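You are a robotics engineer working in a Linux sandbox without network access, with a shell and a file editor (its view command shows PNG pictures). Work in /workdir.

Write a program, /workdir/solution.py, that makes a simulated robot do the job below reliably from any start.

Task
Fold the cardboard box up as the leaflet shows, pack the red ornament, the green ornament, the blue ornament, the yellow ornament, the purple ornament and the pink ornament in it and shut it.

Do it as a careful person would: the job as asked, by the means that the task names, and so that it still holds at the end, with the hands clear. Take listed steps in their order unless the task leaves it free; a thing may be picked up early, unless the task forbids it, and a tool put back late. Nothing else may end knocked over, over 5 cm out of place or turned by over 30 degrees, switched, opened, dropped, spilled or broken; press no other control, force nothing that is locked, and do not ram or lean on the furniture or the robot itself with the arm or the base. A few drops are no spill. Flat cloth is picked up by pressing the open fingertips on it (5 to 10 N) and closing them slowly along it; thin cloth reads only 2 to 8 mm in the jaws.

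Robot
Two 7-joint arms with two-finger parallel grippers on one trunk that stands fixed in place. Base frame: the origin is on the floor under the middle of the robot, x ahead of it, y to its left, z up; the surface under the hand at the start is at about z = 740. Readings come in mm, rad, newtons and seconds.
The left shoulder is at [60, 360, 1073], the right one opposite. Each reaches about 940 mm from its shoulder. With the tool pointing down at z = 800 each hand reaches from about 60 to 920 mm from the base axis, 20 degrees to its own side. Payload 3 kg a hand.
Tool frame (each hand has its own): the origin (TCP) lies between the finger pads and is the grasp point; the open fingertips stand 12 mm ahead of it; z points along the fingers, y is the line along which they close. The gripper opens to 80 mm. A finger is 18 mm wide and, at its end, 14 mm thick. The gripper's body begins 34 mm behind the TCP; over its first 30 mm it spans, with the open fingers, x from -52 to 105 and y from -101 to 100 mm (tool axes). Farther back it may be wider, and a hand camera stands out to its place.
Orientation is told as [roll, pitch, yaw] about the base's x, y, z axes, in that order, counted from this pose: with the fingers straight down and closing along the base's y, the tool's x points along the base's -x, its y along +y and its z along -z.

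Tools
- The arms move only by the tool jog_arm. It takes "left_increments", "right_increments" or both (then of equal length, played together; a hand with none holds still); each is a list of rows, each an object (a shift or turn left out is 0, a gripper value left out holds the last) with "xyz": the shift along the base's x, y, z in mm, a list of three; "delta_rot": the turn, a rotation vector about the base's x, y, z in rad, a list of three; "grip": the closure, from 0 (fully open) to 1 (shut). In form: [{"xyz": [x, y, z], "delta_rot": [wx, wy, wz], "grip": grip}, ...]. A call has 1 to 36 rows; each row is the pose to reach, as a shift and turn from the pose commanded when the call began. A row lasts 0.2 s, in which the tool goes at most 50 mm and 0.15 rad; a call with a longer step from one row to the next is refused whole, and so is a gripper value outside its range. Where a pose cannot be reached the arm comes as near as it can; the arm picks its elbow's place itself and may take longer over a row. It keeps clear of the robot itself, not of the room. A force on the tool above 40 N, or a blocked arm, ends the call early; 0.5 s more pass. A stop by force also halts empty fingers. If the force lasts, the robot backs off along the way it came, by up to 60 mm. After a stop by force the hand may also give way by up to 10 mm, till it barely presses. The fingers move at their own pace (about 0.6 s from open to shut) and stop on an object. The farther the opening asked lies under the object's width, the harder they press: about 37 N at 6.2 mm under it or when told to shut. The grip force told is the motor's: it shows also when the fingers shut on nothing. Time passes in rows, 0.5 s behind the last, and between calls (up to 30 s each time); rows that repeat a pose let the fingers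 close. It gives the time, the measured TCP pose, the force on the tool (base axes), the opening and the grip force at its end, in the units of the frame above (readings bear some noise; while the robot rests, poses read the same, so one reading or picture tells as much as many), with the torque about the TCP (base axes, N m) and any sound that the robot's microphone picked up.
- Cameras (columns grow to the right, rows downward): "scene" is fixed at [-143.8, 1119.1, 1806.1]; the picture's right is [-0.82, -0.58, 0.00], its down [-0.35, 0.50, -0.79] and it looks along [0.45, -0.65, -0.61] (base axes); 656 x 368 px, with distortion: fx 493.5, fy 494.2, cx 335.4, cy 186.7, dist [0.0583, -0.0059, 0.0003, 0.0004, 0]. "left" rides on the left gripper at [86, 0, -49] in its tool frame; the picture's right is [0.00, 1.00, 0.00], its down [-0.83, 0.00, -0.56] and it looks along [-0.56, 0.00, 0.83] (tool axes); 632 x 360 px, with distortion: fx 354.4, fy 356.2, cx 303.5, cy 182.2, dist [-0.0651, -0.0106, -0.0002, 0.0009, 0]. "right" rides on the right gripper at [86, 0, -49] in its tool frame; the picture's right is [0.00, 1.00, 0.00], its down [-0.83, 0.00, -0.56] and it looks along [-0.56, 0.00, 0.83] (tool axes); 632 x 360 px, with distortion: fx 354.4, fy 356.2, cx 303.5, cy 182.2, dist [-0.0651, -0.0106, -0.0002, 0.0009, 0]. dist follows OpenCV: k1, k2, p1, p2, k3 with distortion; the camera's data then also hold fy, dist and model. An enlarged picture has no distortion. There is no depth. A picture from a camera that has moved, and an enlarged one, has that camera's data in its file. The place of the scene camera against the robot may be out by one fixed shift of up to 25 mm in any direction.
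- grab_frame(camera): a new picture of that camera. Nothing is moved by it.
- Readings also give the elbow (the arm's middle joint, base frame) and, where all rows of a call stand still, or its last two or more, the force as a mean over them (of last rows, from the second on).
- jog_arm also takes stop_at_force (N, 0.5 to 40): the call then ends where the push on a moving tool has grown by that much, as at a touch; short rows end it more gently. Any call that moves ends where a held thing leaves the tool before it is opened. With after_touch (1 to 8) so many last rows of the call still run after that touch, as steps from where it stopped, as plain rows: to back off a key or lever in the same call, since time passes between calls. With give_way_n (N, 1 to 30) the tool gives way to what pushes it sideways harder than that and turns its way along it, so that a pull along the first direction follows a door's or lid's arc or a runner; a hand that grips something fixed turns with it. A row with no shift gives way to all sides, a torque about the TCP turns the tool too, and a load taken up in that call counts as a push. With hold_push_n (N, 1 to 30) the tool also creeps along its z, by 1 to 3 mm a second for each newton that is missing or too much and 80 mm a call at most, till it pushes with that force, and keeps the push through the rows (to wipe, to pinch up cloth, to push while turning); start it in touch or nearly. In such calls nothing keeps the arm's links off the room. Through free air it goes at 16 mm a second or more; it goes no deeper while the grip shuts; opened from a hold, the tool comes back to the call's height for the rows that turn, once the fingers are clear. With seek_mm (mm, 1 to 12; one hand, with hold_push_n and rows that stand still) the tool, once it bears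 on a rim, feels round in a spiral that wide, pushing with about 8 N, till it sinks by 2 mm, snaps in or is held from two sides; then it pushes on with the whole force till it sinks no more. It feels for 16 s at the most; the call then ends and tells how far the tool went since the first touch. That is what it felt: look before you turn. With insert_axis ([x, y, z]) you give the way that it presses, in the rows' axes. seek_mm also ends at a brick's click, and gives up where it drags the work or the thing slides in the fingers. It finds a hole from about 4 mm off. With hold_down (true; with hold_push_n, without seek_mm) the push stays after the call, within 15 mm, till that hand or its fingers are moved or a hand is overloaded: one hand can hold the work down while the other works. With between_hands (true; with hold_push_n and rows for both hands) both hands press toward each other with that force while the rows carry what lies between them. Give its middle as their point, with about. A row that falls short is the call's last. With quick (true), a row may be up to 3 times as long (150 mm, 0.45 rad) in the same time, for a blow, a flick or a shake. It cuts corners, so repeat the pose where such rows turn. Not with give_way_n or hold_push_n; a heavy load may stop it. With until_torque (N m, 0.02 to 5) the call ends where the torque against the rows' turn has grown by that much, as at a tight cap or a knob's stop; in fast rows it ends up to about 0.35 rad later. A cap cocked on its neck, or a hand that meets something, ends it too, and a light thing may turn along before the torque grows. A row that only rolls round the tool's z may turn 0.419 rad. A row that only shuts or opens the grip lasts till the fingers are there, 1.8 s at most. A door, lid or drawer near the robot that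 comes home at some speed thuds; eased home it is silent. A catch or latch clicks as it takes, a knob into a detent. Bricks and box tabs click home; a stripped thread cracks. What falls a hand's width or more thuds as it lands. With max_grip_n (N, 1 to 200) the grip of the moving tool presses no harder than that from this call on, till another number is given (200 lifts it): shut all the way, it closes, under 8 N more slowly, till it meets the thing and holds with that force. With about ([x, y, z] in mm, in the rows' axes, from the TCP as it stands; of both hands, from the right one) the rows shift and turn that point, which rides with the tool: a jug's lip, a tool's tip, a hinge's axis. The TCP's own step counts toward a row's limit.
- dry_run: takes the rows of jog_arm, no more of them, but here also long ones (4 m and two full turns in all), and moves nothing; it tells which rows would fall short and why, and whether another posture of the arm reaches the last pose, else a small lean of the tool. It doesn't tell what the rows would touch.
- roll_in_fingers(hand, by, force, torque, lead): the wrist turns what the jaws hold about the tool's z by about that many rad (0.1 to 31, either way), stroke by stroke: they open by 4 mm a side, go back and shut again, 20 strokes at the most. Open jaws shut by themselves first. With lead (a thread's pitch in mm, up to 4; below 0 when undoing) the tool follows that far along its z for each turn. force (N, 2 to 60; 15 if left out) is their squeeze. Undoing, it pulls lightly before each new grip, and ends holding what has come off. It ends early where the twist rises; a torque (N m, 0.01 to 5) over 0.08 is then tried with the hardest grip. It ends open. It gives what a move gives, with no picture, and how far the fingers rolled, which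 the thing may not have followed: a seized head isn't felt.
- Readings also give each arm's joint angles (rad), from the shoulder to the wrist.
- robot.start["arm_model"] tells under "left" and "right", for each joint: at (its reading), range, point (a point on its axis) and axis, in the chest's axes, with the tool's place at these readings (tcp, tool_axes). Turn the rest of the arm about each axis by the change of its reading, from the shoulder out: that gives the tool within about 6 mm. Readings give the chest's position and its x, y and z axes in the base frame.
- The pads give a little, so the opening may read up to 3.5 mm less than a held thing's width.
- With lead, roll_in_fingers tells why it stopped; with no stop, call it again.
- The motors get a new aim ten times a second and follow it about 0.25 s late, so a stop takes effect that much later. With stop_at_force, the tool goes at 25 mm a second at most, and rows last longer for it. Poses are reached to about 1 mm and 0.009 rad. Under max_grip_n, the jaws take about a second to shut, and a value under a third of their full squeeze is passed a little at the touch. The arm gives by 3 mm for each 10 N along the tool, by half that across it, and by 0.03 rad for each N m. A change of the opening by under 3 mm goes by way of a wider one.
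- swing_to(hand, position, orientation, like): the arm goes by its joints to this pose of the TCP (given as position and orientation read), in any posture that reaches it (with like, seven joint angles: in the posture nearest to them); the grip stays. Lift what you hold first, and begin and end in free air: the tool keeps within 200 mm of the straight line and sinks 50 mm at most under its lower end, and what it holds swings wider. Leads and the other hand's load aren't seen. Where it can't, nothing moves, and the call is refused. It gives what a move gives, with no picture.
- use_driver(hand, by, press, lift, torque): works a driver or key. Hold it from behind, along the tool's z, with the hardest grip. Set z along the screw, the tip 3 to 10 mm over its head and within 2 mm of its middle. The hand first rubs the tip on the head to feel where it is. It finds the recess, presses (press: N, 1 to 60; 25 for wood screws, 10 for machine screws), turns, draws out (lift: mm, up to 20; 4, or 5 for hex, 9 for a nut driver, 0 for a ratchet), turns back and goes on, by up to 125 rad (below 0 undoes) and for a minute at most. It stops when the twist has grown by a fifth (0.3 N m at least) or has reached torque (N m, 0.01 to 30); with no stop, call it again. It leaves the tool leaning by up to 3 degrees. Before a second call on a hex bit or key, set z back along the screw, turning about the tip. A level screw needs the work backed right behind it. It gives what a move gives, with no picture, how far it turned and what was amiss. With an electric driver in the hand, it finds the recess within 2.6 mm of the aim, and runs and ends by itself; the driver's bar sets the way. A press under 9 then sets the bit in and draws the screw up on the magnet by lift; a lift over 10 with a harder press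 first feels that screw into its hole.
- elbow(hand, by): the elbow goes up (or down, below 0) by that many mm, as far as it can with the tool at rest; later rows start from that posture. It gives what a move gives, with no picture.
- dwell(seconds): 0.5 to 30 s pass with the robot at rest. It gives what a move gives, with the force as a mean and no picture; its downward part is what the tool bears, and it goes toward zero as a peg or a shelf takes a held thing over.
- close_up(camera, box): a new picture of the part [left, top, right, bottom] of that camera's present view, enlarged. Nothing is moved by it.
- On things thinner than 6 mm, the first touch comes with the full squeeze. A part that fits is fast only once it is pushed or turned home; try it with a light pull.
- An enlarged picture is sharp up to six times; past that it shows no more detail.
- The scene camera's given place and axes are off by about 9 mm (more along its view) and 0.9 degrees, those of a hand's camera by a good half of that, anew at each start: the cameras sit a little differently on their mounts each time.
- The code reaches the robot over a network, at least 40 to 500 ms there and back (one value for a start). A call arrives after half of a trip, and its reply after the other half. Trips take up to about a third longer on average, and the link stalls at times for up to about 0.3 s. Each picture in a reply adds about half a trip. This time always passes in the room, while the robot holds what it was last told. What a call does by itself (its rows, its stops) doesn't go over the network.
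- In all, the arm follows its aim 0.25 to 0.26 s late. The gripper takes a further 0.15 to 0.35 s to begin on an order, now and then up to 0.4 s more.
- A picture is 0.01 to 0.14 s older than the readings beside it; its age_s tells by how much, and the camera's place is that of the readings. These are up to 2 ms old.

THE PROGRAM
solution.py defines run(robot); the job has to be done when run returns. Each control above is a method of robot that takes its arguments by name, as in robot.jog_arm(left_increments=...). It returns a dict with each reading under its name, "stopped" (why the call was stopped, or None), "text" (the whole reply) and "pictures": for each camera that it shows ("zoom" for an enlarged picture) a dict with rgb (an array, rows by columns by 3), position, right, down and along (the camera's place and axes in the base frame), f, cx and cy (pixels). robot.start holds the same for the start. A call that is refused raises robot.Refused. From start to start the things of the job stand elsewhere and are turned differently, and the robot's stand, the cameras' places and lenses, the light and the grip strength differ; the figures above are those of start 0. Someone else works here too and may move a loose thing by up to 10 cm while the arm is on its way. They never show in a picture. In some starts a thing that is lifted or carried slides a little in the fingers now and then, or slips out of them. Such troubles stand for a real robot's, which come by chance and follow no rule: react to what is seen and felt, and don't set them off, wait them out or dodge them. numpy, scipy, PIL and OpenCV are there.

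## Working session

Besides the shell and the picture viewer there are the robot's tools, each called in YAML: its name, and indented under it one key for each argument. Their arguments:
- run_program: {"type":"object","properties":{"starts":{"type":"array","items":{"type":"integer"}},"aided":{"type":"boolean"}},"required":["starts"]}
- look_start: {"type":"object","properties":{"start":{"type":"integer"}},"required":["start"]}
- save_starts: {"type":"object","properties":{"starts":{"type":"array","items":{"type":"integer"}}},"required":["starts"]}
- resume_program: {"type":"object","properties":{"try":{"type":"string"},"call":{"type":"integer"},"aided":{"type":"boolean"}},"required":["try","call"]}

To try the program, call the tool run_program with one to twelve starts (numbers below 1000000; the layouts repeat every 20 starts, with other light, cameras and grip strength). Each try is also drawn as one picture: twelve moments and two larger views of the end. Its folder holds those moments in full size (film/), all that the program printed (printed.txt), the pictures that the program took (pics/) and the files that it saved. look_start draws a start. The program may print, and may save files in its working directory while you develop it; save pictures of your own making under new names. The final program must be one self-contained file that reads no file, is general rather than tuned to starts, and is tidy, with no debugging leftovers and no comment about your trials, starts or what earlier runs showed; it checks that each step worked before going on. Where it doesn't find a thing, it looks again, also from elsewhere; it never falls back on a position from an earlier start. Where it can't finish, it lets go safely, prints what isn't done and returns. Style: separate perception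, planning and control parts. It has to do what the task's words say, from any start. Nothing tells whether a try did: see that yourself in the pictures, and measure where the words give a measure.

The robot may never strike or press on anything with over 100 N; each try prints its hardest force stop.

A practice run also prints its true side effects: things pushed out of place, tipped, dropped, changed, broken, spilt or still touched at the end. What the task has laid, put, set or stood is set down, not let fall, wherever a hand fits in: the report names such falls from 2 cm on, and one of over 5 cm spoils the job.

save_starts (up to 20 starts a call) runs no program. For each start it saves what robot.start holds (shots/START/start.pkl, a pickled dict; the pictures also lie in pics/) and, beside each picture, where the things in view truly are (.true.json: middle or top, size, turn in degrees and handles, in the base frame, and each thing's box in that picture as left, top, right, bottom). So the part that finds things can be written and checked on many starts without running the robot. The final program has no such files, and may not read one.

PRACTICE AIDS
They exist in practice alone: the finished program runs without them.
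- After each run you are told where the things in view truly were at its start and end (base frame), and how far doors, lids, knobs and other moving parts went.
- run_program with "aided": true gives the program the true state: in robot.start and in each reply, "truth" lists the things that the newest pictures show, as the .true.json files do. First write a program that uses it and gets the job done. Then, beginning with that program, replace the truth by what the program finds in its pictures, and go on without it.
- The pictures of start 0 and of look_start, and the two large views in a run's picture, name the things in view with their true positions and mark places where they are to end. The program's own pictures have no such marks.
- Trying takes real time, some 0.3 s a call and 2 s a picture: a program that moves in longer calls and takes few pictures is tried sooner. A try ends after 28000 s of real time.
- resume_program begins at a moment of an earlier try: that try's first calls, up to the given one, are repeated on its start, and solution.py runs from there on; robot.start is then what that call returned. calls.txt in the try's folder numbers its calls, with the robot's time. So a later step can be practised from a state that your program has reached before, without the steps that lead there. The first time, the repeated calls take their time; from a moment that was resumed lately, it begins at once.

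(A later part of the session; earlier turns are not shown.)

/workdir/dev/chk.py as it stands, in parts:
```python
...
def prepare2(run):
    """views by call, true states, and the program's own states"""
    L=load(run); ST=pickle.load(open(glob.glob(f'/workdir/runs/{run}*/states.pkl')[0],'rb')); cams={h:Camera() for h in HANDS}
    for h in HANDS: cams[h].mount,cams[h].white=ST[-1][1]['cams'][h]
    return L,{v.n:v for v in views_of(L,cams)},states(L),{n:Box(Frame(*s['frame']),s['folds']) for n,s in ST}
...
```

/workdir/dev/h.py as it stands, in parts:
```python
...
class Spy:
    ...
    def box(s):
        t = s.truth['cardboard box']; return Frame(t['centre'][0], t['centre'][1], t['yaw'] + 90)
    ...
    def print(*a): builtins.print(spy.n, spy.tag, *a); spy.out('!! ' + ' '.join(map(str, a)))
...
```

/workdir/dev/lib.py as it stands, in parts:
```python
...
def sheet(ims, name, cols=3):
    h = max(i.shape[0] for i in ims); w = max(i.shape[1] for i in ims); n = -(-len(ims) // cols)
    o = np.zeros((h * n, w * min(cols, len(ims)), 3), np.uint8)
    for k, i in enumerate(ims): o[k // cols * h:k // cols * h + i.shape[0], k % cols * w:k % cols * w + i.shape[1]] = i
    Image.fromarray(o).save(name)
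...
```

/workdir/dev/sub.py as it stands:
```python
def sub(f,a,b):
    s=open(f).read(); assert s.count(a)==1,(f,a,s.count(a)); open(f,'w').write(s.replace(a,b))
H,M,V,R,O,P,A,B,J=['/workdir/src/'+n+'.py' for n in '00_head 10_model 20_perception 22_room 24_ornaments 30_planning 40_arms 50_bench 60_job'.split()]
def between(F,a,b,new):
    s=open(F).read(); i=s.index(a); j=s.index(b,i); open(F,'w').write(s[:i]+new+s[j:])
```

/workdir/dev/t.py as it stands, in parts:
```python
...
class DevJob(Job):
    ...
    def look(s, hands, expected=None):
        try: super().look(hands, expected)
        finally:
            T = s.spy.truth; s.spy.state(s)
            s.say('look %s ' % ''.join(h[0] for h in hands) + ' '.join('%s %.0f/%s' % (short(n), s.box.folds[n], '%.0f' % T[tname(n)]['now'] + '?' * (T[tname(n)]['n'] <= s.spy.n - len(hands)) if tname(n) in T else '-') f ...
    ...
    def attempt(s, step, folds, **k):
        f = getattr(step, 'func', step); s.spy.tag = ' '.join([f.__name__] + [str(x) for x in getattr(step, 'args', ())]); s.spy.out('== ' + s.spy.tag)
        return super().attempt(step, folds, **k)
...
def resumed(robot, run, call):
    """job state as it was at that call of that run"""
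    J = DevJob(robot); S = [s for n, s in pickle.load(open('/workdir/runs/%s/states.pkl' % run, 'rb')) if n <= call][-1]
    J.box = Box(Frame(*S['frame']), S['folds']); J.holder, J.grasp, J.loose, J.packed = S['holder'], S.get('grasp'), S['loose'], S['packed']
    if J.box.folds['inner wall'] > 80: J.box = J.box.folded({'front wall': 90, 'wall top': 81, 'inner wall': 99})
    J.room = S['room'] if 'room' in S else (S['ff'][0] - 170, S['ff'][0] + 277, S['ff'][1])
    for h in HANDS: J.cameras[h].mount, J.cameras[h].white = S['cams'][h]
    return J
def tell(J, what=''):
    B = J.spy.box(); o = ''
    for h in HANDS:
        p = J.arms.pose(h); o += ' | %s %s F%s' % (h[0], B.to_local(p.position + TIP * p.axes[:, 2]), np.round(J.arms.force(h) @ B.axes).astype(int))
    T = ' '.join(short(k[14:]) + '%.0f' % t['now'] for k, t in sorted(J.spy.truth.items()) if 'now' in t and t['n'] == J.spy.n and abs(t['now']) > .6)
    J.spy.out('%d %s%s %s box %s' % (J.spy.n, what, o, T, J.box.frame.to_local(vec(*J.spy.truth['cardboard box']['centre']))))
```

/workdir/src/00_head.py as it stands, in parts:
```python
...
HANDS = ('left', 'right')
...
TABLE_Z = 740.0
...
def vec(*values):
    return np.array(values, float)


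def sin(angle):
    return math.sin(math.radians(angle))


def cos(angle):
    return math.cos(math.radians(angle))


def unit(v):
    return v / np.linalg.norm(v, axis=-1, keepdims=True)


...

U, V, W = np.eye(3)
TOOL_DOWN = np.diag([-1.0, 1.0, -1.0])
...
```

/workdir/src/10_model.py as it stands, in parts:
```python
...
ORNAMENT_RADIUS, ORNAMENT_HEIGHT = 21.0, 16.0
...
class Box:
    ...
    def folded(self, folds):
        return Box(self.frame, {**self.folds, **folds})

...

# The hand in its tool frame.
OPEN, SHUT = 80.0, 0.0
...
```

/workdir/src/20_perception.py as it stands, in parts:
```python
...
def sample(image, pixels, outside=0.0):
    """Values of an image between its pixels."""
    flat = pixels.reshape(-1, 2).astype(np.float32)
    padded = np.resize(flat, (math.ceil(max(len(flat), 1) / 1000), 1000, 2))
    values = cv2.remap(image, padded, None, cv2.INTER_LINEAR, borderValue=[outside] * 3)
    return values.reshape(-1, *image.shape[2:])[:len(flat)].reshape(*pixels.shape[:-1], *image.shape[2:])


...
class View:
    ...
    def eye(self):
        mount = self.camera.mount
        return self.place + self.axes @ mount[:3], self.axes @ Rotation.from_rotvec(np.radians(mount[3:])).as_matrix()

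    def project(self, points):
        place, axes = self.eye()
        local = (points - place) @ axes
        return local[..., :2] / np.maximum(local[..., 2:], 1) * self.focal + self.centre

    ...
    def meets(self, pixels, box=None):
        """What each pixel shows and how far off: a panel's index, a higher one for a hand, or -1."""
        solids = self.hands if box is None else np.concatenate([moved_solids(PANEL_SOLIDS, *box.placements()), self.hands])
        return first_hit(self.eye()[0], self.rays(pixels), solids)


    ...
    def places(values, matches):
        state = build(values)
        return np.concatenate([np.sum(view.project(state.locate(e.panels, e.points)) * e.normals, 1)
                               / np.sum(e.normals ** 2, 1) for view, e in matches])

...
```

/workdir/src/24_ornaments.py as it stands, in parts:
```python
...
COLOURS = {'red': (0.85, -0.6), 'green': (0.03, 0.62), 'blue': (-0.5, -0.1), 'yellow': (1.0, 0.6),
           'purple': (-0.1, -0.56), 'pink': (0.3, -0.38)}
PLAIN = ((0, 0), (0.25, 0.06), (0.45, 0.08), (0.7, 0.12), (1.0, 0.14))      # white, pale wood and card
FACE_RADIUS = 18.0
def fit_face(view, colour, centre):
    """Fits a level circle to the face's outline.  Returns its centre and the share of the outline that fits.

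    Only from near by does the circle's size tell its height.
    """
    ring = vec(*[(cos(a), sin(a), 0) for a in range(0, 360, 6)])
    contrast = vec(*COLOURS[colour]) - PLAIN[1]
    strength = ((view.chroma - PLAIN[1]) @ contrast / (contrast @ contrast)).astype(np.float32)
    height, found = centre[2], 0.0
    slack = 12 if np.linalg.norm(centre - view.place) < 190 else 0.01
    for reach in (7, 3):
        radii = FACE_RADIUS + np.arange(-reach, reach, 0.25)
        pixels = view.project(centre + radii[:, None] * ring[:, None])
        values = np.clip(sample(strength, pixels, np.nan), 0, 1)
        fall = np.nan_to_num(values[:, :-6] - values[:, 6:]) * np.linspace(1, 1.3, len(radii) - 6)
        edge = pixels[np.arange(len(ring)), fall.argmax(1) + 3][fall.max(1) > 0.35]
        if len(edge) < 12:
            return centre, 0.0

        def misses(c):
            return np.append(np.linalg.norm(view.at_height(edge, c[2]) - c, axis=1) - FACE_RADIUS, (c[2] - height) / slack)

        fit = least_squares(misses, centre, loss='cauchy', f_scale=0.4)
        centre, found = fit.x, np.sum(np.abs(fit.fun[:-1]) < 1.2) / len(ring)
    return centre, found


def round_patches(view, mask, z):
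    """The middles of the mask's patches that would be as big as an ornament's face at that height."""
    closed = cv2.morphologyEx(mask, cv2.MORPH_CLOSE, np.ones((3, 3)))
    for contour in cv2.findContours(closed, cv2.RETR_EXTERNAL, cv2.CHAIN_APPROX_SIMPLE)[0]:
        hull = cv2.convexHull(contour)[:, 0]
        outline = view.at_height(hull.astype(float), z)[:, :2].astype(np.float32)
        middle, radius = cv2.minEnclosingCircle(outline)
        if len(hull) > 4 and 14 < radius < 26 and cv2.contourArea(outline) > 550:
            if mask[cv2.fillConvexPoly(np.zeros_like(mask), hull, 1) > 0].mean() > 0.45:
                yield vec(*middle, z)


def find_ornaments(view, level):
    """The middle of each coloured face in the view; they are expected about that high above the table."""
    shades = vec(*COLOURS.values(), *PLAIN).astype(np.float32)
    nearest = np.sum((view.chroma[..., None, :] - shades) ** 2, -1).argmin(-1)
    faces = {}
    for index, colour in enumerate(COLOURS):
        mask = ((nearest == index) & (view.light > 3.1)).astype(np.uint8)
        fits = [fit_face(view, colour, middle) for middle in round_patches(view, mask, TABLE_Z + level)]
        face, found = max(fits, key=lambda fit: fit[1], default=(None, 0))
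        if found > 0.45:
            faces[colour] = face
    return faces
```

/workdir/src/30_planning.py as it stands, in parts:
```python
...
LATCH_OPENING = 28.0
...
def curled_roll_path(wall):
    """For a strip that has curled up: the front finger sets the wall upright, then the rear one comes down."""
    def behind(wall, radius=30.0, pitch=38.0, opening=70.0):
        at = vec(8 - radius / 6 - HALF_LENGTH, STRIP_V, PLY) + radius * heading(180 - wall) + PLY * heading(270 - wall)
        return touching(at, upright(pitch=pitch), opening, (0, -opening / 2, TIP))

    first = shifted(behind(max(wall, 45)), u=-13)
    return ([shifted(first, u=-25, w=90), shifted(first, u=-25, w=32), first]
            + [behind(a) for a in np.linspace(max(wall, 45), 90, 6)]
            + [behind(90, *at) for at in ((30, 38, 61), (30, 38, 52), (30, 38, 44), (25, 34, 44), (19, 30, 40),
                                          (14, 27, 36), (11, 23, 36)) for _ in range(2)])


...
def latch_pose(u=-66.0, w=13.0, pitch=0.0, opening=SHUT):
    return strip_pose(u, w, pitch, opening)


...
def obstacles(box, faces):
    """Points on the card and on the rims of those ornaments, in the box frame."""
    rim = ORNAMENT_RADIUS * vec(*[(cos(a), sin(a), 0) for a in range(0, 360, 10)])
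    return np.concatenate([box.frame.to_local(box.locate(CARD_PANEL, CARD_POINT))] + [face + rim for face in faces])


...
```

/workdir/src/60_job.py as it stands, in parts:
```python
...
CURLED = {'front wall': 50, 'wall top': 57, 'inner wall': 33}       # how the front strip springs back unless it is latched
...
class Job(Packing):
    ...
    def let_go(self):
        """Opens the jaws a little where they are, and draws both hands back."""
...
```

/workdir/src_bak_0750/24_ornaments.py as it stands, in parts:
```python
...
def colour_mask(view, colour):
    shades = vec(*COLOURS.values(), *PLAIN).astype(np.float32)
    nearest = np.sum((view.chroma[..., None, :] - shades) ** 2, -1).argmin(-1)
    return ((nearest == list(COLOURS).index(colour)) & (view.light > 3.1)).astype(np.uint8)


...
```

resume_program:
  try: "083_start45"
  call: 154
  aided: true

```text
start 45: the program ran to its end; ended at 310 s after 9 calls; force stops 0; side effects: none; picture: runs/084_start45/film.png
truly, at the start (base frame, mm): cardboard box middle [609.0, 150.0, 741.0], turned -77.0 degrees; red ornament middle [462.0, -34.0, 754.0], turned -96.0 degrees; cardboard box inside top [611.0, 150.0, 743.0], turned -77.0 degrees; green ornament middle [454.0, -109.0, 754.0], turned -79.0 degrees; blue ornament middle [538.0, -41.0, 754.0], turned -62.0 degrees; yellow ornament middle [530.0, -117.0, 754.0], turned -45.0 degrees; purple ornament middle [613.0, -49.0, 754.0], turned -28.0 degrees; pink ornament middle [606.0, -125.0, 754.0], turned -11.0 degrees; cardboard box left side middle [585.0, 253.0, 741.0], turned to 0.0 degrees (shut 90.0, open 0.0); cardboard box left front ear middle [497.0, 232.0, 741.0], turned to 0.0 degrees (shut 90.0, open 0.0); cardboard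 box front wall middle [523.0, 130.0, 741.0], turned to -0.0 degrees (shut 90.0, open 0.0); cardboard box wall top middle [500.0, 124.0, 741.0], turned to -0.0 degrees (shut 90.0, open 0.0); cardboard box left back ear middle [671.0, 273.0, 741.0], turned to 0.0 degrees (shut 90.0, open 0.0); cardboard box inner wall middle [479.0, 119.0, 741.0], turned to 0.0 degrees (shut 90.0, open 0.0); cardboard box back wall middle [696.0, 170.0, 741.0], turned to -0.0 degrees (shut 90.0, open 0.0); blue t-shirt middle [577.0, -310.0, 766.0]
truly, at the end (base frame, mm): cardboard box middle [596.0, 153.0, 741.0], turned -89.0 degrees; red ornament middle [462.0, -34.0, 754.0], turned -96.0 degrees; cardboard box inside top [598.0, 153.0, 743.0], turned -89.0 degrees; blue ornament middle [538.0, -41.0, 754.0], turned -62.0 degrees; purple ornament middle [613.0, -49.0, 754.0], turned -28.0 degrees; cardboard box right side middle [597.0, 67.0, 761.0], turned to 90.4 degrees (shut 90.0, open 0.0); cardboard box left side middle [595.0, 239.0, 761.0], turned to 91.4 degrees (shut 90.0, open 0.0); cardboard box left back ear middle [680.0, 252.0, 761.0], turned to -31.0 degrees (shut 90.0, open 0.0); cardboard box right back ear middle [683.0, 60.0, 761.0], turned to -20.9 degrees (shut 90.0, open 0.0); cardboard box right front ear middle [531.0, 91.0, 761.0], turned to 89.5 degrees (shut 90.0, open 0.0); cardboard box left front ear middle [529.0, 215.0, 760.0], turned to 89.5 degrees (shut 90.0, open 0.0); cardboard box wall top middle [530.0, 153.0, 781.0], turned to 79.6 degrees (shut 90.0, open 0.0); cardboard box inner wall middle [534.0, 153.0, 763.0], turned to 99.2 degrees (shut 90.0, open 0.0); green t-shirt middle [601.0, 434.0, 766.0]; cardboard box front wall middle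 [527.0, 153.0, 761.0], turned to 89.3 degrees (shut 90.0, open 0.0); drying board middle [534.0, -79.0, 743.0], turned -96.0 degrees
truly, parts that move: cardboard box left side turns from 90 (shut) to 0 (open) degrees: 0 at the start, 0 to 159.1 on the way, 91.4 at the end; cardboard box left front ear turns from 90 (shut) to 0 (open) degrees: 0 at the start, -65.1 to 155.1 on the way, 89.5 at the end; cardboard box front wall turns from 90 (shut) to 0 (open) degrees: -0 at the start, -0 to 90.9 on the way, 89.3 at the end; cardboard box wall top turns from 90 (shut) to 0 (open) degrees: -0 at the start, -0.3 to 98.8 on the way, 79.6 at the end; cardboard box left back ear turns from 90 (shut) to 0 (open) degrees: 0 at the start, -65.5 to 0.2 on the way, -31 at the end; cardboard box inner wall turns from 90 (shut) to 0 (open) degrees: 0 at the start, 0 to 114.1 on the way, 99.2 at the end; cardboard box back wall turns from 90 (shut) to 0 (open) degrees: -0 at the start, -0 to 0.2 on the way, 0 at the end; cardboard box right front ear turns from 90 (shut) to 0 (open) degrees: 0 at the start, -47 to 158 on the way, 89.5 at the end
```

```bash
cd /workdir; cat runs/084*/dev.txt | sed -E 's/ (lbe|rbe|ls|rs|lfe|rfe)-?[0-9]+//g; s/ +/ /g' | cut -c1-200; cat > dev/d5.py <<'E'
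def main(robot):
    J = resumed(robot, '083_start45', 154); J.holder = J.grasp = None
    J.box = J.box.folded(CURLED); J.spy.tag = 'x'
    J.move({'right': [latch_pose(w=20)]}); J.move({'right': [latch_pose(-46, 20, 0, 40)]}); J.move({'right': [latch_pose(-30, 20, 0, 80)]})
    J.let_go(); J.look(HANDS, {f: J.box.folds[f] for f in ('front wall', 'wall top')})
    mv = J.move
    def move(paths, **k):
        if len(paths.get('right', [])) > 20:
            for a, b in ((0, 3), (3, 9), (9, 15), (15, 19), (19, 23)): mv({'right': paths['right'][a:b]}); tell(J)
            return
        r = mv(paths, **k)
        if 'right' in paths: tell(J)
        return r
    J.move = move
    J.attempt(J.roll_front, ('front wall', 'wall top'), tries=2)
E
./mk2 dev/t.py dev/d5.py
```

```text
1 | l [ 63.1 158.7 124.2] F[0 1 0] | r [-66.1 -43.4 10.8] F[0 0 2] fw90 iw112 wt68 box [ 0.2 -0.9 2. ]
2 | l [ 63.1 158.7 124.2] F[0 0 1] | r [-66.1 -43.4 10.8] F[0 0 2] fw90 iw112 wt68 box [ 0.2 -0.9 2. ]
3 | l [-73.7 65.5 52.1] F[0 0 0] | r [-66.1 -43.3 10.7] F[-1 -1 3] fw90 iw111 wt69 box [ 0.2 -0.9 2. ]
4 | l [-73.6 64.6 45.4] F[-1 1 4] | r [-65.2 -44.6 9.7] F[ 0 -1 0] fw90 iw101 wt80 box [ 0.2 -0.9 2. ]
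5 | l [-72.9 66.5 61.6] F[-1 1 1] | r [-65.9 -43.3 9.8] F[-1 -1 0] fw90 iw101 wt80 box [ 0.2 -0.9 2. ]
6 | l [-74.8 66.7 61.5] F[0 0 0] | r [-68.7 -43.5 3.3] F[0 0 1] fw89 iw99 wt80 box [ 2.2 -0.9 1. ]
7 | l [ 15.2 127.6 223.7] F[0 1 0] | r [ 17.5 -121.4 219.9] F[0 0 0] iw99 wt80 box [ 2.2 -0.9 1. ]
```

resume_program:
  try: "083_start45"
  call: 154
  aided: true

```text
start 45: the program ran to its end; ended at 360 s after 42 calls; force stops 0; side effects: none; picture: runs/085_start45/film.png
truly, at the start (base frame, mm): cardboard box middle [609.0, 150.0, 741.0], turned -77.0 degrees; red ornament middle [462.0, -34.0, 754.0], turned -96.0 degrees; cardboard box inside top [611.0, 150.0, 743.0], turned -77.0 degrees; green ornament middle [454.0, -109.0, 754.0], turned -79.0 degrees; blue ornament middle [538.0, -41.0, 754.0], turned -62.0 degrees; yellow ornament middle [530.0, -117.0, 754.0], turned -45.0 degrees; purple ornament middle [613.0, -49.0, 754.0], turned -28.0 degrees; pink ornament middle [606.0, -125.0, 754.0], turned -11.0 degrees; cardboard box left side middle [585.0, 253.0, 741.0], turned to 0.0 degrees (shut 90.0, open 0.0); cardboard box left front ear middle [497.0, 232.0, 741.0], turned to 0.0 degrees (shut 90.0, open 0.0); cardboard box front wall middle [523.0, 130.0, 741.0], turned to -0.0 degrees (shut 90.0, open 0.0); cardboard box wall top middle [500.0, 124.0, 741.0], turned to -0.0 degrees (shut 90.0, open 0.0); cardboard box left back ear middle [671.0, 273.0, 741.0], turned to 0.0 degrees (shut 90.0, open 0.0); cardboard box inner wall middle [479.0, 119.0, 741.0], turned to 0.0 degrees (shut 90.0, open 0.0); cardboard box back wall middle [696.0, 170.0, 741.0], turned to -0.0 degrees (shut 90.0, open 0.0); blue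 t-shirt middle [577.0, -310.0, 766.0]
truly, at the end (base frame, mm): cardboard box middle [586.0, 149.0, 742.0], turned -90.0 degrees; red ornament middle [462.0, -34.0, 754.0], turned -96.0 degrees; cardboard box inside top [588.0, 149.0, 743.0], turned -90.0 degrees; green ornament middle [454.0, -109.0, 754.0], turned -79.0 degrees; blue ornament middle [538.0, -41.0, 754.0], turned -62.0 degrees; yellow ornament middle [530.0, -117.0, 754.0], turned -45.0 degrees; purple ornament middle [613.0, -49.0, 754.0], turned -28.0 degrees; pink ornament middle [606.0, -125.0, 754.0], turned -11.0 degrees; cardboard box right side middle [586.0, 62.0, 761.0], turned to 90.3 degrees (shut 90.0, open 0.0); cardboard box left side middle [586.0, 235.0, 761.0], turned to 91.3 degrees (shut 90.0, open 0.0); cardboard box left back ear middle [671.0, 246.0, 761.0], turned to -31.0 degrees (shut 90.0, open 0.0); cardboard box right back ear middle [673.0, 54.0, 761.0], turned to -20.9 degrees (shut 90.0, open 0.0); cardboard box wall top middle [520.0, 149.0, 781.0], turned to 89.6 degrees (shut 90.0, open 0.0); cardboard box inner wall middle [524.0, 149.0, 761.0], turned to 89.3 degrees (shut 90.0, open 0.0); cardboard box front wall middle [517.0, 149.0, 761.0], turned to 89.2 degrees (shut 90.0, open 0.0); green t-shirt middle [601.0, 434.0, 766.0]
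truly, parts that move: cardboard box left side turns from 90 (shut) to 0 (open) degrees: 0 at the start, 0 to 91.4 on the way, 91.3 at the end; cardboard box left front ear turns from 90 (shut) to 0 (open) degrees: 0 at the start, 0 to 90.4 on the way, 89.5 at the end; cardboard box front wall turns from 90 (shut) to 0 (open) degrees: -0 at the start, -0 to 90.6 on the way, 89.2 at the end; cardboard box wall top turns from 90 (shut) to 0 (open) degrees: -0 at the start, -0 to 91.5 on the way, 89.6 at the end; cardboard box left back ear turns from 90 (shut) to 0 (open) degrees: 0 at the start, -31 to 0 on the way, -31 at the end; cardboard box inner wall turns from 90 (shut) to 0 (open) degrees: 0 at the start, 0 to 116.6 on the way, 89.3 at the end; cardboard box back wall turns from 90 (shut) to 0 (open) degrees: -0 at the start, -0.5 to 1 on the way, -0 at the end; cardboard box right front ear turns from 90 (shut) to 0 (open) degrees: 89.7 at the start, 88.6 to 91.7 on the way, 89.5 at the end
```

```bash
cd /workdir; cat runs/085*/dev.txt | sed -E 's/ (lbe|rbe|ls|rs|lfe|rfe)-?[0-9]+//g; s/\| l \[[^|]*//; s/ +/ /g' | cut -c1-200
```

```text
 12 308s look lr fw 50/52? wt 84/57? found 0.98 err [ 0.4 -0.3] 0.1
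== roll_front
 15 314s check found 0.94 err [ 0.5 -0. ] 0.1
19 | r [-73.6 -46.3 45. ] F[0 0 0] fw52 iw64 wt57 box [0.6 0.3 1. ]
20 | r [-42.2 -43.6 54.1] F[-2 0 -1] fw90 iw64 wt57 box [ 0.6 -0.7 1. ]
21 | r [-55.3 -43.2 45.5] F[-3 1 0] fw86 iw64 wt57 box [ 3.6 -0.7 1. ]
22 | r [-53.4 -43.5 32.4] F[-5 -1 2] fw89 iw64 wt57 box [ 3.6 -0.7 1. ]
23 | r [-55.5 -41.6 19.6] F[-5 0 2] fw76 iw86 wt44 box [ 4.6 -1.7 1. ]
26 | r [-58. -41.6 18.2] F[ 0 0 -1] bw1 fw86 iw91 wt58 box [ 0.6 -2.7 4. ]
 # 27 stopped in row 3 (right hand): the held thing left the tool; the commanded pose is now the measured one
28 | r [-60.2 -42.4 15. ] F[0 0 0] fw87 iw90 wt65 box [-0.4 -2.7 2. ]
29 | r [-66.8 -42. 15.4] F[ 0 -1 3] bw1 fw91 iw112 wt68 box [ 6.6 -2.7 2. ]
30 | r [-65.9 -41.5 13.8] F[ 0 -2 6] fw90 iw117 wt63 box [ 0.6 -3.7 2. ]
31 | r [-66.1 -42.2 13.5] F[0 0 4] fw90 iw114 wt66 box [ 0.6 -2.7 2. ]
32 | r [-65.4 -41.6 8.6] F[1 0 8] fw90 iw101 wt80 box [ 0.6 -2.7 2. ]
33 | r [-65.5 -41.6 8.4] F[ 1 -1 7] fw90 iw100 wt80 box [ 0.6 -2.7 2. ]
 # 34 heard: click, click
37 | r [-65.6 -41.5 6.8] F[0 0 0] fw89 iw89 wt90 box [ 1.6 -2.7 2. ]
38 | r [ 20.8 -120.2 226. ] F[1 1 0] fw89 iw89 wt90 box [ 1.6 -2.7 2. ]
 42 359s look lr found 0.99 err [ 0.3 -0.5] 0.1
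```

```bash
cd /workdir; python3 - <<'E'
exec(open('/workdir/dev/sub.py').read())
sub(P,"(14, 27, 36), (11, 23, 36))","(16, 27, 34), (15, 23, LATCH_OPENING))")
E
sed -n 1,112p src/20_perception.py; cat dev/d4.py; cat dev/off.py
```

```text
# ======================================================================================
# Perception
# ======================================================================================

CARD_TINT = 0.4                                 # how much redder than the table the card is, as log(red / blue)
FOUND, WELL_FOUND = 0.5, 0.6                    # shares of the box's outline


def sample(image, pixels, outside=0.0):
    """Values of an image between its pixels."""
    flat = pixels.reshape(-1, 2).astype(np.float32)
    padded = np.resize(flat, (math.ceil(max(len(flat), 1) / 1000), 1000, 2))
    values = cv2.remap(image, padded, None, cv2.INTER_LINEAR, borderValue=[outside] * 3)
    return values.reshape(-1, *image.shape[2:])[:len(flat)].reshape(*pixels.shape[:-1], *image.shape[2:])


def first_hit(eye, rays, solids):
    """For each ray the index of the nearest convex solid that it meets (-1 for none) and how far that is."""
    planes = solids.astype(np.float32)
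    slope = planes[..., :3] @ rays.T.astype(np.float32)
    slope[np.abs(slope) < 1e-9] = 1e-9
    reach = (planes[..., 3] - planes[..., :3] @ eye.astype(np.float32))[..., None] / slope
    enter = np.where(slope < 0, reach, 0).max(1).clip(0)
    leave = np.where(slope > 0, reach, np.inf).min(1)
    depth = np.where(enter < leave, enter, np.inf)
    nearest = depth.min(0)
    return np.where(np.isfinite(nearest), depth.argmin(0), -1), nearest


class Camera:
    """What is learnt about a hand camera: how it sits on its mount and how it shows the table's white."""

    def __init__(self):
        self.mount, self.white = np.zeros(6), None


class View:
    """A picture without distortion, with its camera and with the hands that hide parts of it."""

    def __init__(self, picture, camera, hands):
        self.camera, self.hands = camera, hands + (0, 0, 0, 5)
        self.place = vec(*picture['position'])
        self.axes = np.stack([unit(vec(*picture[name])) for name in ('right', 'down', 'along')], 1)
        self.focal, self.centre = vec(picture['f'], picture.get('fy', picture['f'])), vec(picture['cx'], picture['cy'])
        matrix = vec((self.focal[0], 0, self.centre[0]), (0, self.focal[1], self.centre[1]), (0, 0, 1))
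        rgb = cv2.undistort(np.ascontiguousarray(picture['rgb']), matrix, vec(*picture.get('dist', [0] * 5)))
        self.size = vec(*rgb.shape[1::-1])
        self.rgb = cv2.GaussianBlur(rgb.astype(np.float32), (0, 0), 0.7)
        logs = np.log(self.rgb + 6)
        if camera.white is None:
            bright = logs[logs[..., 2] > np.percentile(logs[..., 2], 80)]
            camera.white = np.median(bright - bright.mean(1, keepdims=True), 0)
        self.logs = logs - camera.white
        self.light, self.tint = self.logs.mean(2), self.logs[..., 0] - self.logs[..., 2]
        green = 2 * self.logs[..., 1] - self.logs[..., 0] - self.logs[..., 2]
        self.chroma = np.dstack([self.tint, green])
        self.card = np.clip(self.tint / CARD_TINT * 2 - 0.5, 0, 1) * np.clip((0.4 - np.abs(green)) / 0.16, 0, 1)
        ridges = cv2.morphologyEx(self.light, cv2.MORPH_BLACKHAT, cv2.getStructuringElement(cv2.MORPH_ELLIPSE, (9, 9)))
        self.ridges = cv2.GaussianBlur(ridges, (0, 0), 1)

    def eye(self):
        mount = self.camera.mount
        return self.place + self.axes @ mount[:3], self.axes @ Rotation.from_rotvec(np.radians(mount[3:])).as_matrix()

    def project(self, points):
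        place, axes = self.eye()
        local = (points - place) @ axes
        return local[..., :2] / np.maximum(local[..., 2:], 1) * self.focal + self.centre

    def rays(self, pixels):
        flat = (pixels - self.centre) / self.focal
        return unit(np.concatenate([flat, np.ones_like(flat[..., :1])], -1)) @ self.eye()[1].T

    def at_height(self, pixels, z):
        place, rays = self.eye()[0], self.rays(pixels)
        return place + rays * (z - place[2]) / np.minimum(rays[..., 2:], -1e-3)

    def contains(self, pixels, margin=3):
        return np.all((pixels > margin) & (pixels < self.size - 1 - margin), -1)

    def meets(self, pixels, box=None):
        """What each pixel shows and how far off: a panel's index, a higher one for a hand, or -1."""
        solids = self.hands if box is None else np.concatenate([moved_solids(PANEL_SOLIDS, *box.placements()), self.hands])
        return first_hit(self.eye()[0], self.rays(pixels), solids)


Edges = namedtuple('Edges', 'panels points pixels normals')


def projected_edges(view, box):
    """The outline points in a picture: the middle of the card's edge, how squarely the camera
    sees that edge, and the Edges at its outer rim.  A normal is a pixel long, or about a mm if that is more."""
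    axes, shifts = (x[EDGE_PANEL] for x in box.placements())
    middle, along, out = (np.einsum('nij,nj->ni', axes, x) for x in (EDGE_POINT, EDGE_ALONG, EDGE_OUT))
    middle += shifts
    pixels = view.project(middle)
    normals = unit(view.project(middle + along) - pixels + 1e-9)[:, ::-1] * (1, -1)
    normals *= np.sign(np.sum(normals * (view.project(middle + out) - pixels), 1))[:, None]
    normals *= np.clip(330 / np.linalg.norm(middle - view.eye()[0], axis=1, keepdims=True), 1, 4)
    face = np.sign(np.sum(normals * (view.project(middle + axes[..., 2]) - pixels), 1))[:, None]
    rim = Edges(EDGE_PANEL, EDGE_POINT + PLY * face * W, view.project(middle + PLY * face * axes[..., 2]), normals)
    return middle, np.sum(out * unit(view.eye()[0] - middle), 1), rim


def outer_edges(view, box):
    """The points of the box's outline against the background, with their normals in the picture."""
    edges = projected_edges(view, box)[2]
    for offset in (1.0, 4.0):
        free = view.meets(edges.pixels + offset * edges.normals, box)[0] < 0
        edges = Edges(*[x[free] for x in edges])
def main(robot):
    J = resumed(robot, '077_start22', 263)
    J.stand_by('left', pose=watch_pose(20, 180, 300))
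    def report():
        T = J.spy.truth
        J.spy.out('%d ' % J.spy.n + ' '.join('%s %s t%s' % (c[:3], np.round(J.box.frame.to_local(vec(*T[c + ' ornament']['centre']))).astype(int), T[c + ' ornament'].get('tilt')) for c in COLOURS if c + ' ornament' in T))
    for colour, (u, v), moving in (('red', (-30, -96), 0), ('green', (-25, -80), 0), ('blue', (25, -72), 0), ('yellow', (10, -10), 1), ('purple', (0, 0), 0)):
        try:
            J.loose = {}; J.find(colour)
            grip = J.pick(colour)
            end = ornament_grip(vec(u, v, 22), 0, SHUT) if colour != 'purple' else ornament_grip(J.faces()['pink'] + vec(-12, 24, 0), 0, SHUT)
            path = carry_path(grip, end)
            if moving:
                J.reach(path[:2]); J.reach([path[2]._replace(opening=60)], step=40)
            else:
                J.reach(path); J.reach([path[2]._replace(opening=60)])
            J.reach([at_level(end, 80)._replace(opening=60)]); J.view('right')
            J.stand_by('right', pose=watch_pose(0, 30, 200)); J.view('right'); J.view('left'); report()
        except Trouble as e: J.spy.out(str(e))
    for u, v, w in ((0, 170, 200), (0, 300, 200), (0, 100, 130), (0, 0, 130), (0, 220, 130)):
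        J.stand_by('right', pose=watch_pose(u, v, w)); J.view('right')
    report()
import glob, pickle, time, sys
for _f in sorted(glob.glob('/workdir/src/[0-9]*.py')): exec(compile(open(_f).read(),_f,'exec'))
from PIL import Image
np.set_printoptions(precision=2,suppress=True,linewidth=200)
def load(run):
    L=pickle.load(open(glob.glob(f'/workdir/runs/{run}*/log.pkl')[0],'rb'))
    for n,tag,name,kw,d in L:
        for p in d['pictures'].values(): p['rgb']=cv2.imdecode(p['rgb'],1)
    return L
def pics(L): return [(n,tag,c,p,d) for n,tag,name,kw,d in L for c,p in d['pictures'].items()]
def sheet(ims,name='m.png',cols=3,scale=1):
    if scale!=1: ims=[cv2.resize(i,None,fx=scale,fy=scale,interpolation=cv2.INTER_AREA) for i in ims]
    ims=[np.dstack([i]*3) if i.ndim==2 else i for i in ims]
    h=max(i.shape[0] for i in ims); w=max(i.shape[1] for i in ims); n=-(-len(ims)//cols)
    o=np.zeros((h*n,w*min(cols,len(ims)),3),np.uint8)
    for k,i in enumerate(ims): o[k//cols*h:k//cols*h+i.shape[0],k%cols*w:k%cols*w+i.shape[1]]=i
    Image.fromarray(o).save('/workdir/'+name)

def rpose(d,h):
    return Pose(vec(*d[h+'_position']),Rotation.from_euler('xyz',d[h+'_orientation']).as_matrix()@TOOL_DOWN,d[h+'_opening'])
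def views_of(L,cams):
    out=[]; last=L[0][4]
    for n,tag,name,kw,d in L:
        if 'left_position' in d: last=d
        for c,p in d['pictures'].items():
            if n and c in HANDS:
                v=View(p,cams[c],np.concatenate([hand_solids(rpose(last,h),h!=c) for h in HANDS])); v.n,v.tag,v.hand,v.truth,v.reading=n,tag,c,{t['name']:t for t in d.get('truth') or []},last; out.append(v)
    return out
def truth_box(L):
    t=[t for l in L for t in l[4].get('truth') or [] if t['name']=='cardboard box'][-1]; return Frame(*t['centre'][:2],t['yaw']+90)
def overlay(v,box,z=2,reach=3):
    im=cv2.resize(np.clip(v.rgb*1.2,0,255).astype(np.uint8),None,fx=z,fy=z,interpolation=cv2.INTER_CUBIC); e=outer_edges(v,box); o=match_edges(v,e,reach)
    for p,k in zip(e.pixels,o):
        if v.contains(p): cv2.circle(im,tuple(((p+.5)*z*16-8).astype(int)),20,(0,255,0) if abs(k)<1.5 else (255,0,0),-1,cv2.LINE_AA,4)
    return im
```

```bash
cd /workdir; cat >> src/24_ornaments.py <<'E'


# ---- An ornament that has fallen and does not lie face up is found by its bark

def sample_ornament(spacing=5.0):
    """Points spread evenly over an ornament, their normals, and which of them are coloured."""
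    grid = np.mgrid[-20:21:spacing, -20:21:spacing, 0:1].reshape(3, -1).T
    face, back = (grid[np.linalg.norm(grid, axis=1) < radius] for radius in (FACE_RADIUS, ORNAMENT_RADIUS))
    ring = circle(round(2 * math.pi * ORNAMENT_RADIUS / spacing))
    points = [face + ORNAMENT_HEIGHT / 2 * W, back - ORNAMENT_HEIGHT / 2 * W]
    points += [ORNAMENT_RADIUS * ring + k * spacing * W for k in (-1, 0, 1)]
    normals = np.concatenate([0 * face + W, 0 * back - W, ring, ring, ring])
    return np.concatenate(points), normals, np.arange(len(normals)) < len(face)


def stray_maps(view, colour, known):
    """How much each pixel looks like that colour, and like bark that belongs to none of the known faces."""
    chroma = cv2.GaussianBlur(view.chroma, (0, 0), 1)
    tint, green = chroma[..., 0], chroma[..., 1]
    bark = np.clip(np.min([(0.02 - green) / 0.05, (green + 0.3) / 0.08, (tint - 0.12) / 0.1, (view.light - 2.4) / 0.4], 0), 0, 1)
    for face in known:
        rims = view.project(face + np.concatenate([(ORNAMENT_RADIUS + 1) * circle(24) - k * ORNAMENT_HEIGHT * W for k in (0, 1)]))
        cv2.fillConvexPoly(bark, cv2.convexHull(np.clip(rims, -2000, 2000).astype(np.int32)), 0.25)
    return colour_mask(view, colour).astype(np.float32), bark


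def spot_stray(view, colour, known, places):
    """That one of the places at which the view most likely shows the ornament, if any."""
    patch = np.mgrid[-14:15:4, -14:15:4, 0:1].reshape(3, -1).T
    shares = sample(np.maximum(*stray_maps(view, colour, known)), view.project(places[:, None] + patch)).mean(1)
    return places[shares.argmax()] if shares.max() > 0.55 else None


def fit_stray(views, colour, known, box, spot):
    """The middle and the axis of the ornament near that spot, and how well they fit, from -1 to 1."""
    points, normals, coloured = sample_ornament()
    maps = []
    for view in views:
        pixels = np.mgrid[:view.size[1]:4, :view.size[0]:4][::-1].transpose(1, 2, 0)
        depth = view.meets(pixels.reshape(-1, 2), box)[1].reshape(pixels.shape[:2])
        hidden = (depth < np.linalg.norm(spot - view.place) - 15) & (view.meets(pixels.reshape(-1, 2), box)[0] != 0).reshape(depth.shape)
        shown = cv2.resize((~hidden).astype(np.float32), view.light.shape[::-1])
        maps.append(np.dstack([(2 * image - 1) * shown for image in stray_maps(view, colour, known)]))

    def merits(middles, axes):
        first = unit(np.cross(axes, U + 0.37 * V))
        frames = np.stack([first, np.cross(axes, first), axes], 1)
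        total = 0
        for view, image in zip(views, maps):
            at = middles[:, None] + points @ frames
            facing = np.maximum(np.sum(normals @ frames * unit(view.place - middles)[:, None], 2), 0)
            values = sample(image, view.project(at))
            total += np.sum(facing * np.where(coloured, values[..., 0], values[..., 1]), 1)
        return total / len(views) / 60

    random = np.random.default_rng(0)
    middles, axes = spot[None], W[None]
    for shift, swing, count in ((12, 9, 4000), (5, 0.4, 40), (3, 0.25, 30), (2, 0.15, 20), (1, 0.1, 20), (0.6, 0.05, 20)):
        middles, axes = (np.repeat(x, count, 0) for x in (middles, axes))
        middles, axes = middles + random.normal(0, shift, middles.shape), unit(axes + random.normal(0, swing, axes.shape))
        middles[:, 2] = np.maximum(middles[:, 2], TABLE_Z + half_height(axes))
        found = merits(middles, axes)
        best = np.argsort(-found)[:30]
        middles, axes = middles[best], axes[best]
    return middles[0], axes[0], found[best[0]]
E
python3 - <<'E'
exec(open('/workdir/dev/sub.py').read())
sub(O,"""    shades = vec(*COLOURS.values(), *PLAIN).astype(np.float32)
    nearest = np.sum((view.chroma[..., None, :] - shades) ** 2, -1).argmin(-1)
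    faces = {}
    for index, colour in enumerate(COLOURS):
        mask = ((nearest == index) & (view.light > 3.1)).astype(np.uint8)
""","""    faces = {}
    for colour, mask in colour_masks(view).items():
""")
sub(O,"def round_patches(",'''def colour_masks(view):
    shades = vec(*COLOURS.values(), *PLAIN).astype(np.float32)
    nearest = np.sum((view.chroma[..., None, :] - shades) ** 2, -1).argmin(-1)
    return {colour: ((nearest == index) & (view.light > 3.1)).astype(np.uint8) for index, colour in enumerate(COLOURS)}


def round_patches(''')
sub(O,"colour_mask(view, colour).astype","colour_masks(view)[colour].astype")
sub(O,"ring = vec(*[(cos(a), sin(a), 0) for a in range(0, 360, 6)])","ring = circle(60)")
sub(P,"rim = ORNAMENT_RADIUS * vec(*[(cos(a), sin(a), 0) for a in range(0, 360, 10)])","rim = ORNAMENT_RADIUS * circle(36)")
sub(H,"U, V, W = np.eye(3)",'''def circle(count):
    """So many points round a level unit circle."""
    return vec(*[(cos(angle), sin(angle), 0) for angle in np.arange(count) * 360 / count])


U, V, W = np.eye(3)''')
sub(M,"# The hand in its tool frame.",'''
def half_height(axis):
    """How far an ornament with that axis reaches below its middle."""
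    return ORNAMENT_RADIUS * np.linalg.norm(axis[..., :2], axis=-1) + ORNAMENT_HEIGHT / 2 * np.abs(axis[..., 2])


# The hand in its tool frame.''')
E
cat > /tmp/c.py <<'E'
exec(open('/workdir/dev/chk.py').read())
L,Vs,S,ST=prepare2('078_start22'); box=ST[max(ST)]
T={t['name']:t for l in L for t in l[4].get('truth') or []}
C={c:vec(*T[c+' ornament']['centre']) for c in COLOURS}
ims=[]
for n in (81,85,91,94):
    v=Vs[n]; F=find_ornaments(v,20); print(n,list(F))
    cm,b=stray_maps(v,'green',list(F.values()))
    im=np.clip(v.rgb,0,255); ims+= [im.astype(np.uint8), np.dstack([b*255,np.maximum(b,cm)*255,b*255]).astype(np.uint8)]
sheet(ims,cols=2,scale=0.8)
for c,ns in (('red',(85,91)),('green',(81,94)),('green',(82,94)),('blue',(81,94)),('blue',(82,94)),('purple',(85,97)),('yellow',(85,91))):
    known=[C[k]+8*W for k in ('red','blue','purple','yellow','pink') if k!=c]
    t=time.time(); m,a,f=fit_stray([Vs[n] for n in ns],c,known,box,C[c]+vec(5,8,0)); print(c,ns,m-C[c],a,'tilt %.0f/%s'%(np.degrees(np.arccos(a[2])),T[c+' ornament'].get('tilt')),round(f,2),round(time.time()-t,1))
E
timeout 280 python3 /tmp/c.py
```

```text
81 []
85 ['yellow']
91 ['yellow']
94 []
red (85, 91) [-1.82  2.22 -1.46] [-0.06 -0.04 -1.  ] tilt 176/170 0.73 0.5
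green (81, 94) [-13.36 -11.38  -2.67] [-0.7  -0.07  0.71] tilt 44/92 0.0 0.4
green (82, 94) [-0.34  4.81 -1.62] [-0.04  0.96  0.27] tilt 74/92 0.12 0.4
blue (81, 94) [ 0.48  9.67 20.06] [-0.67  0.1   0.73] tilt 43/180 0.0 0.4
blue (82, 94) [-0.07 13.01 10.36] [ 0.1  -0.77 -0.63] tilt 129/180 0.04 0.4
purple (85, 97) [-0.2   1.49 -3.61] [-0.08 -0.02 -1.  ] tilt 176/180 0.73 0.4
yellow (85, 91) [-2.14  0.42  6.52] [-0.02 -0.31  0.95] tilt 18/0 0.31 0.4
```

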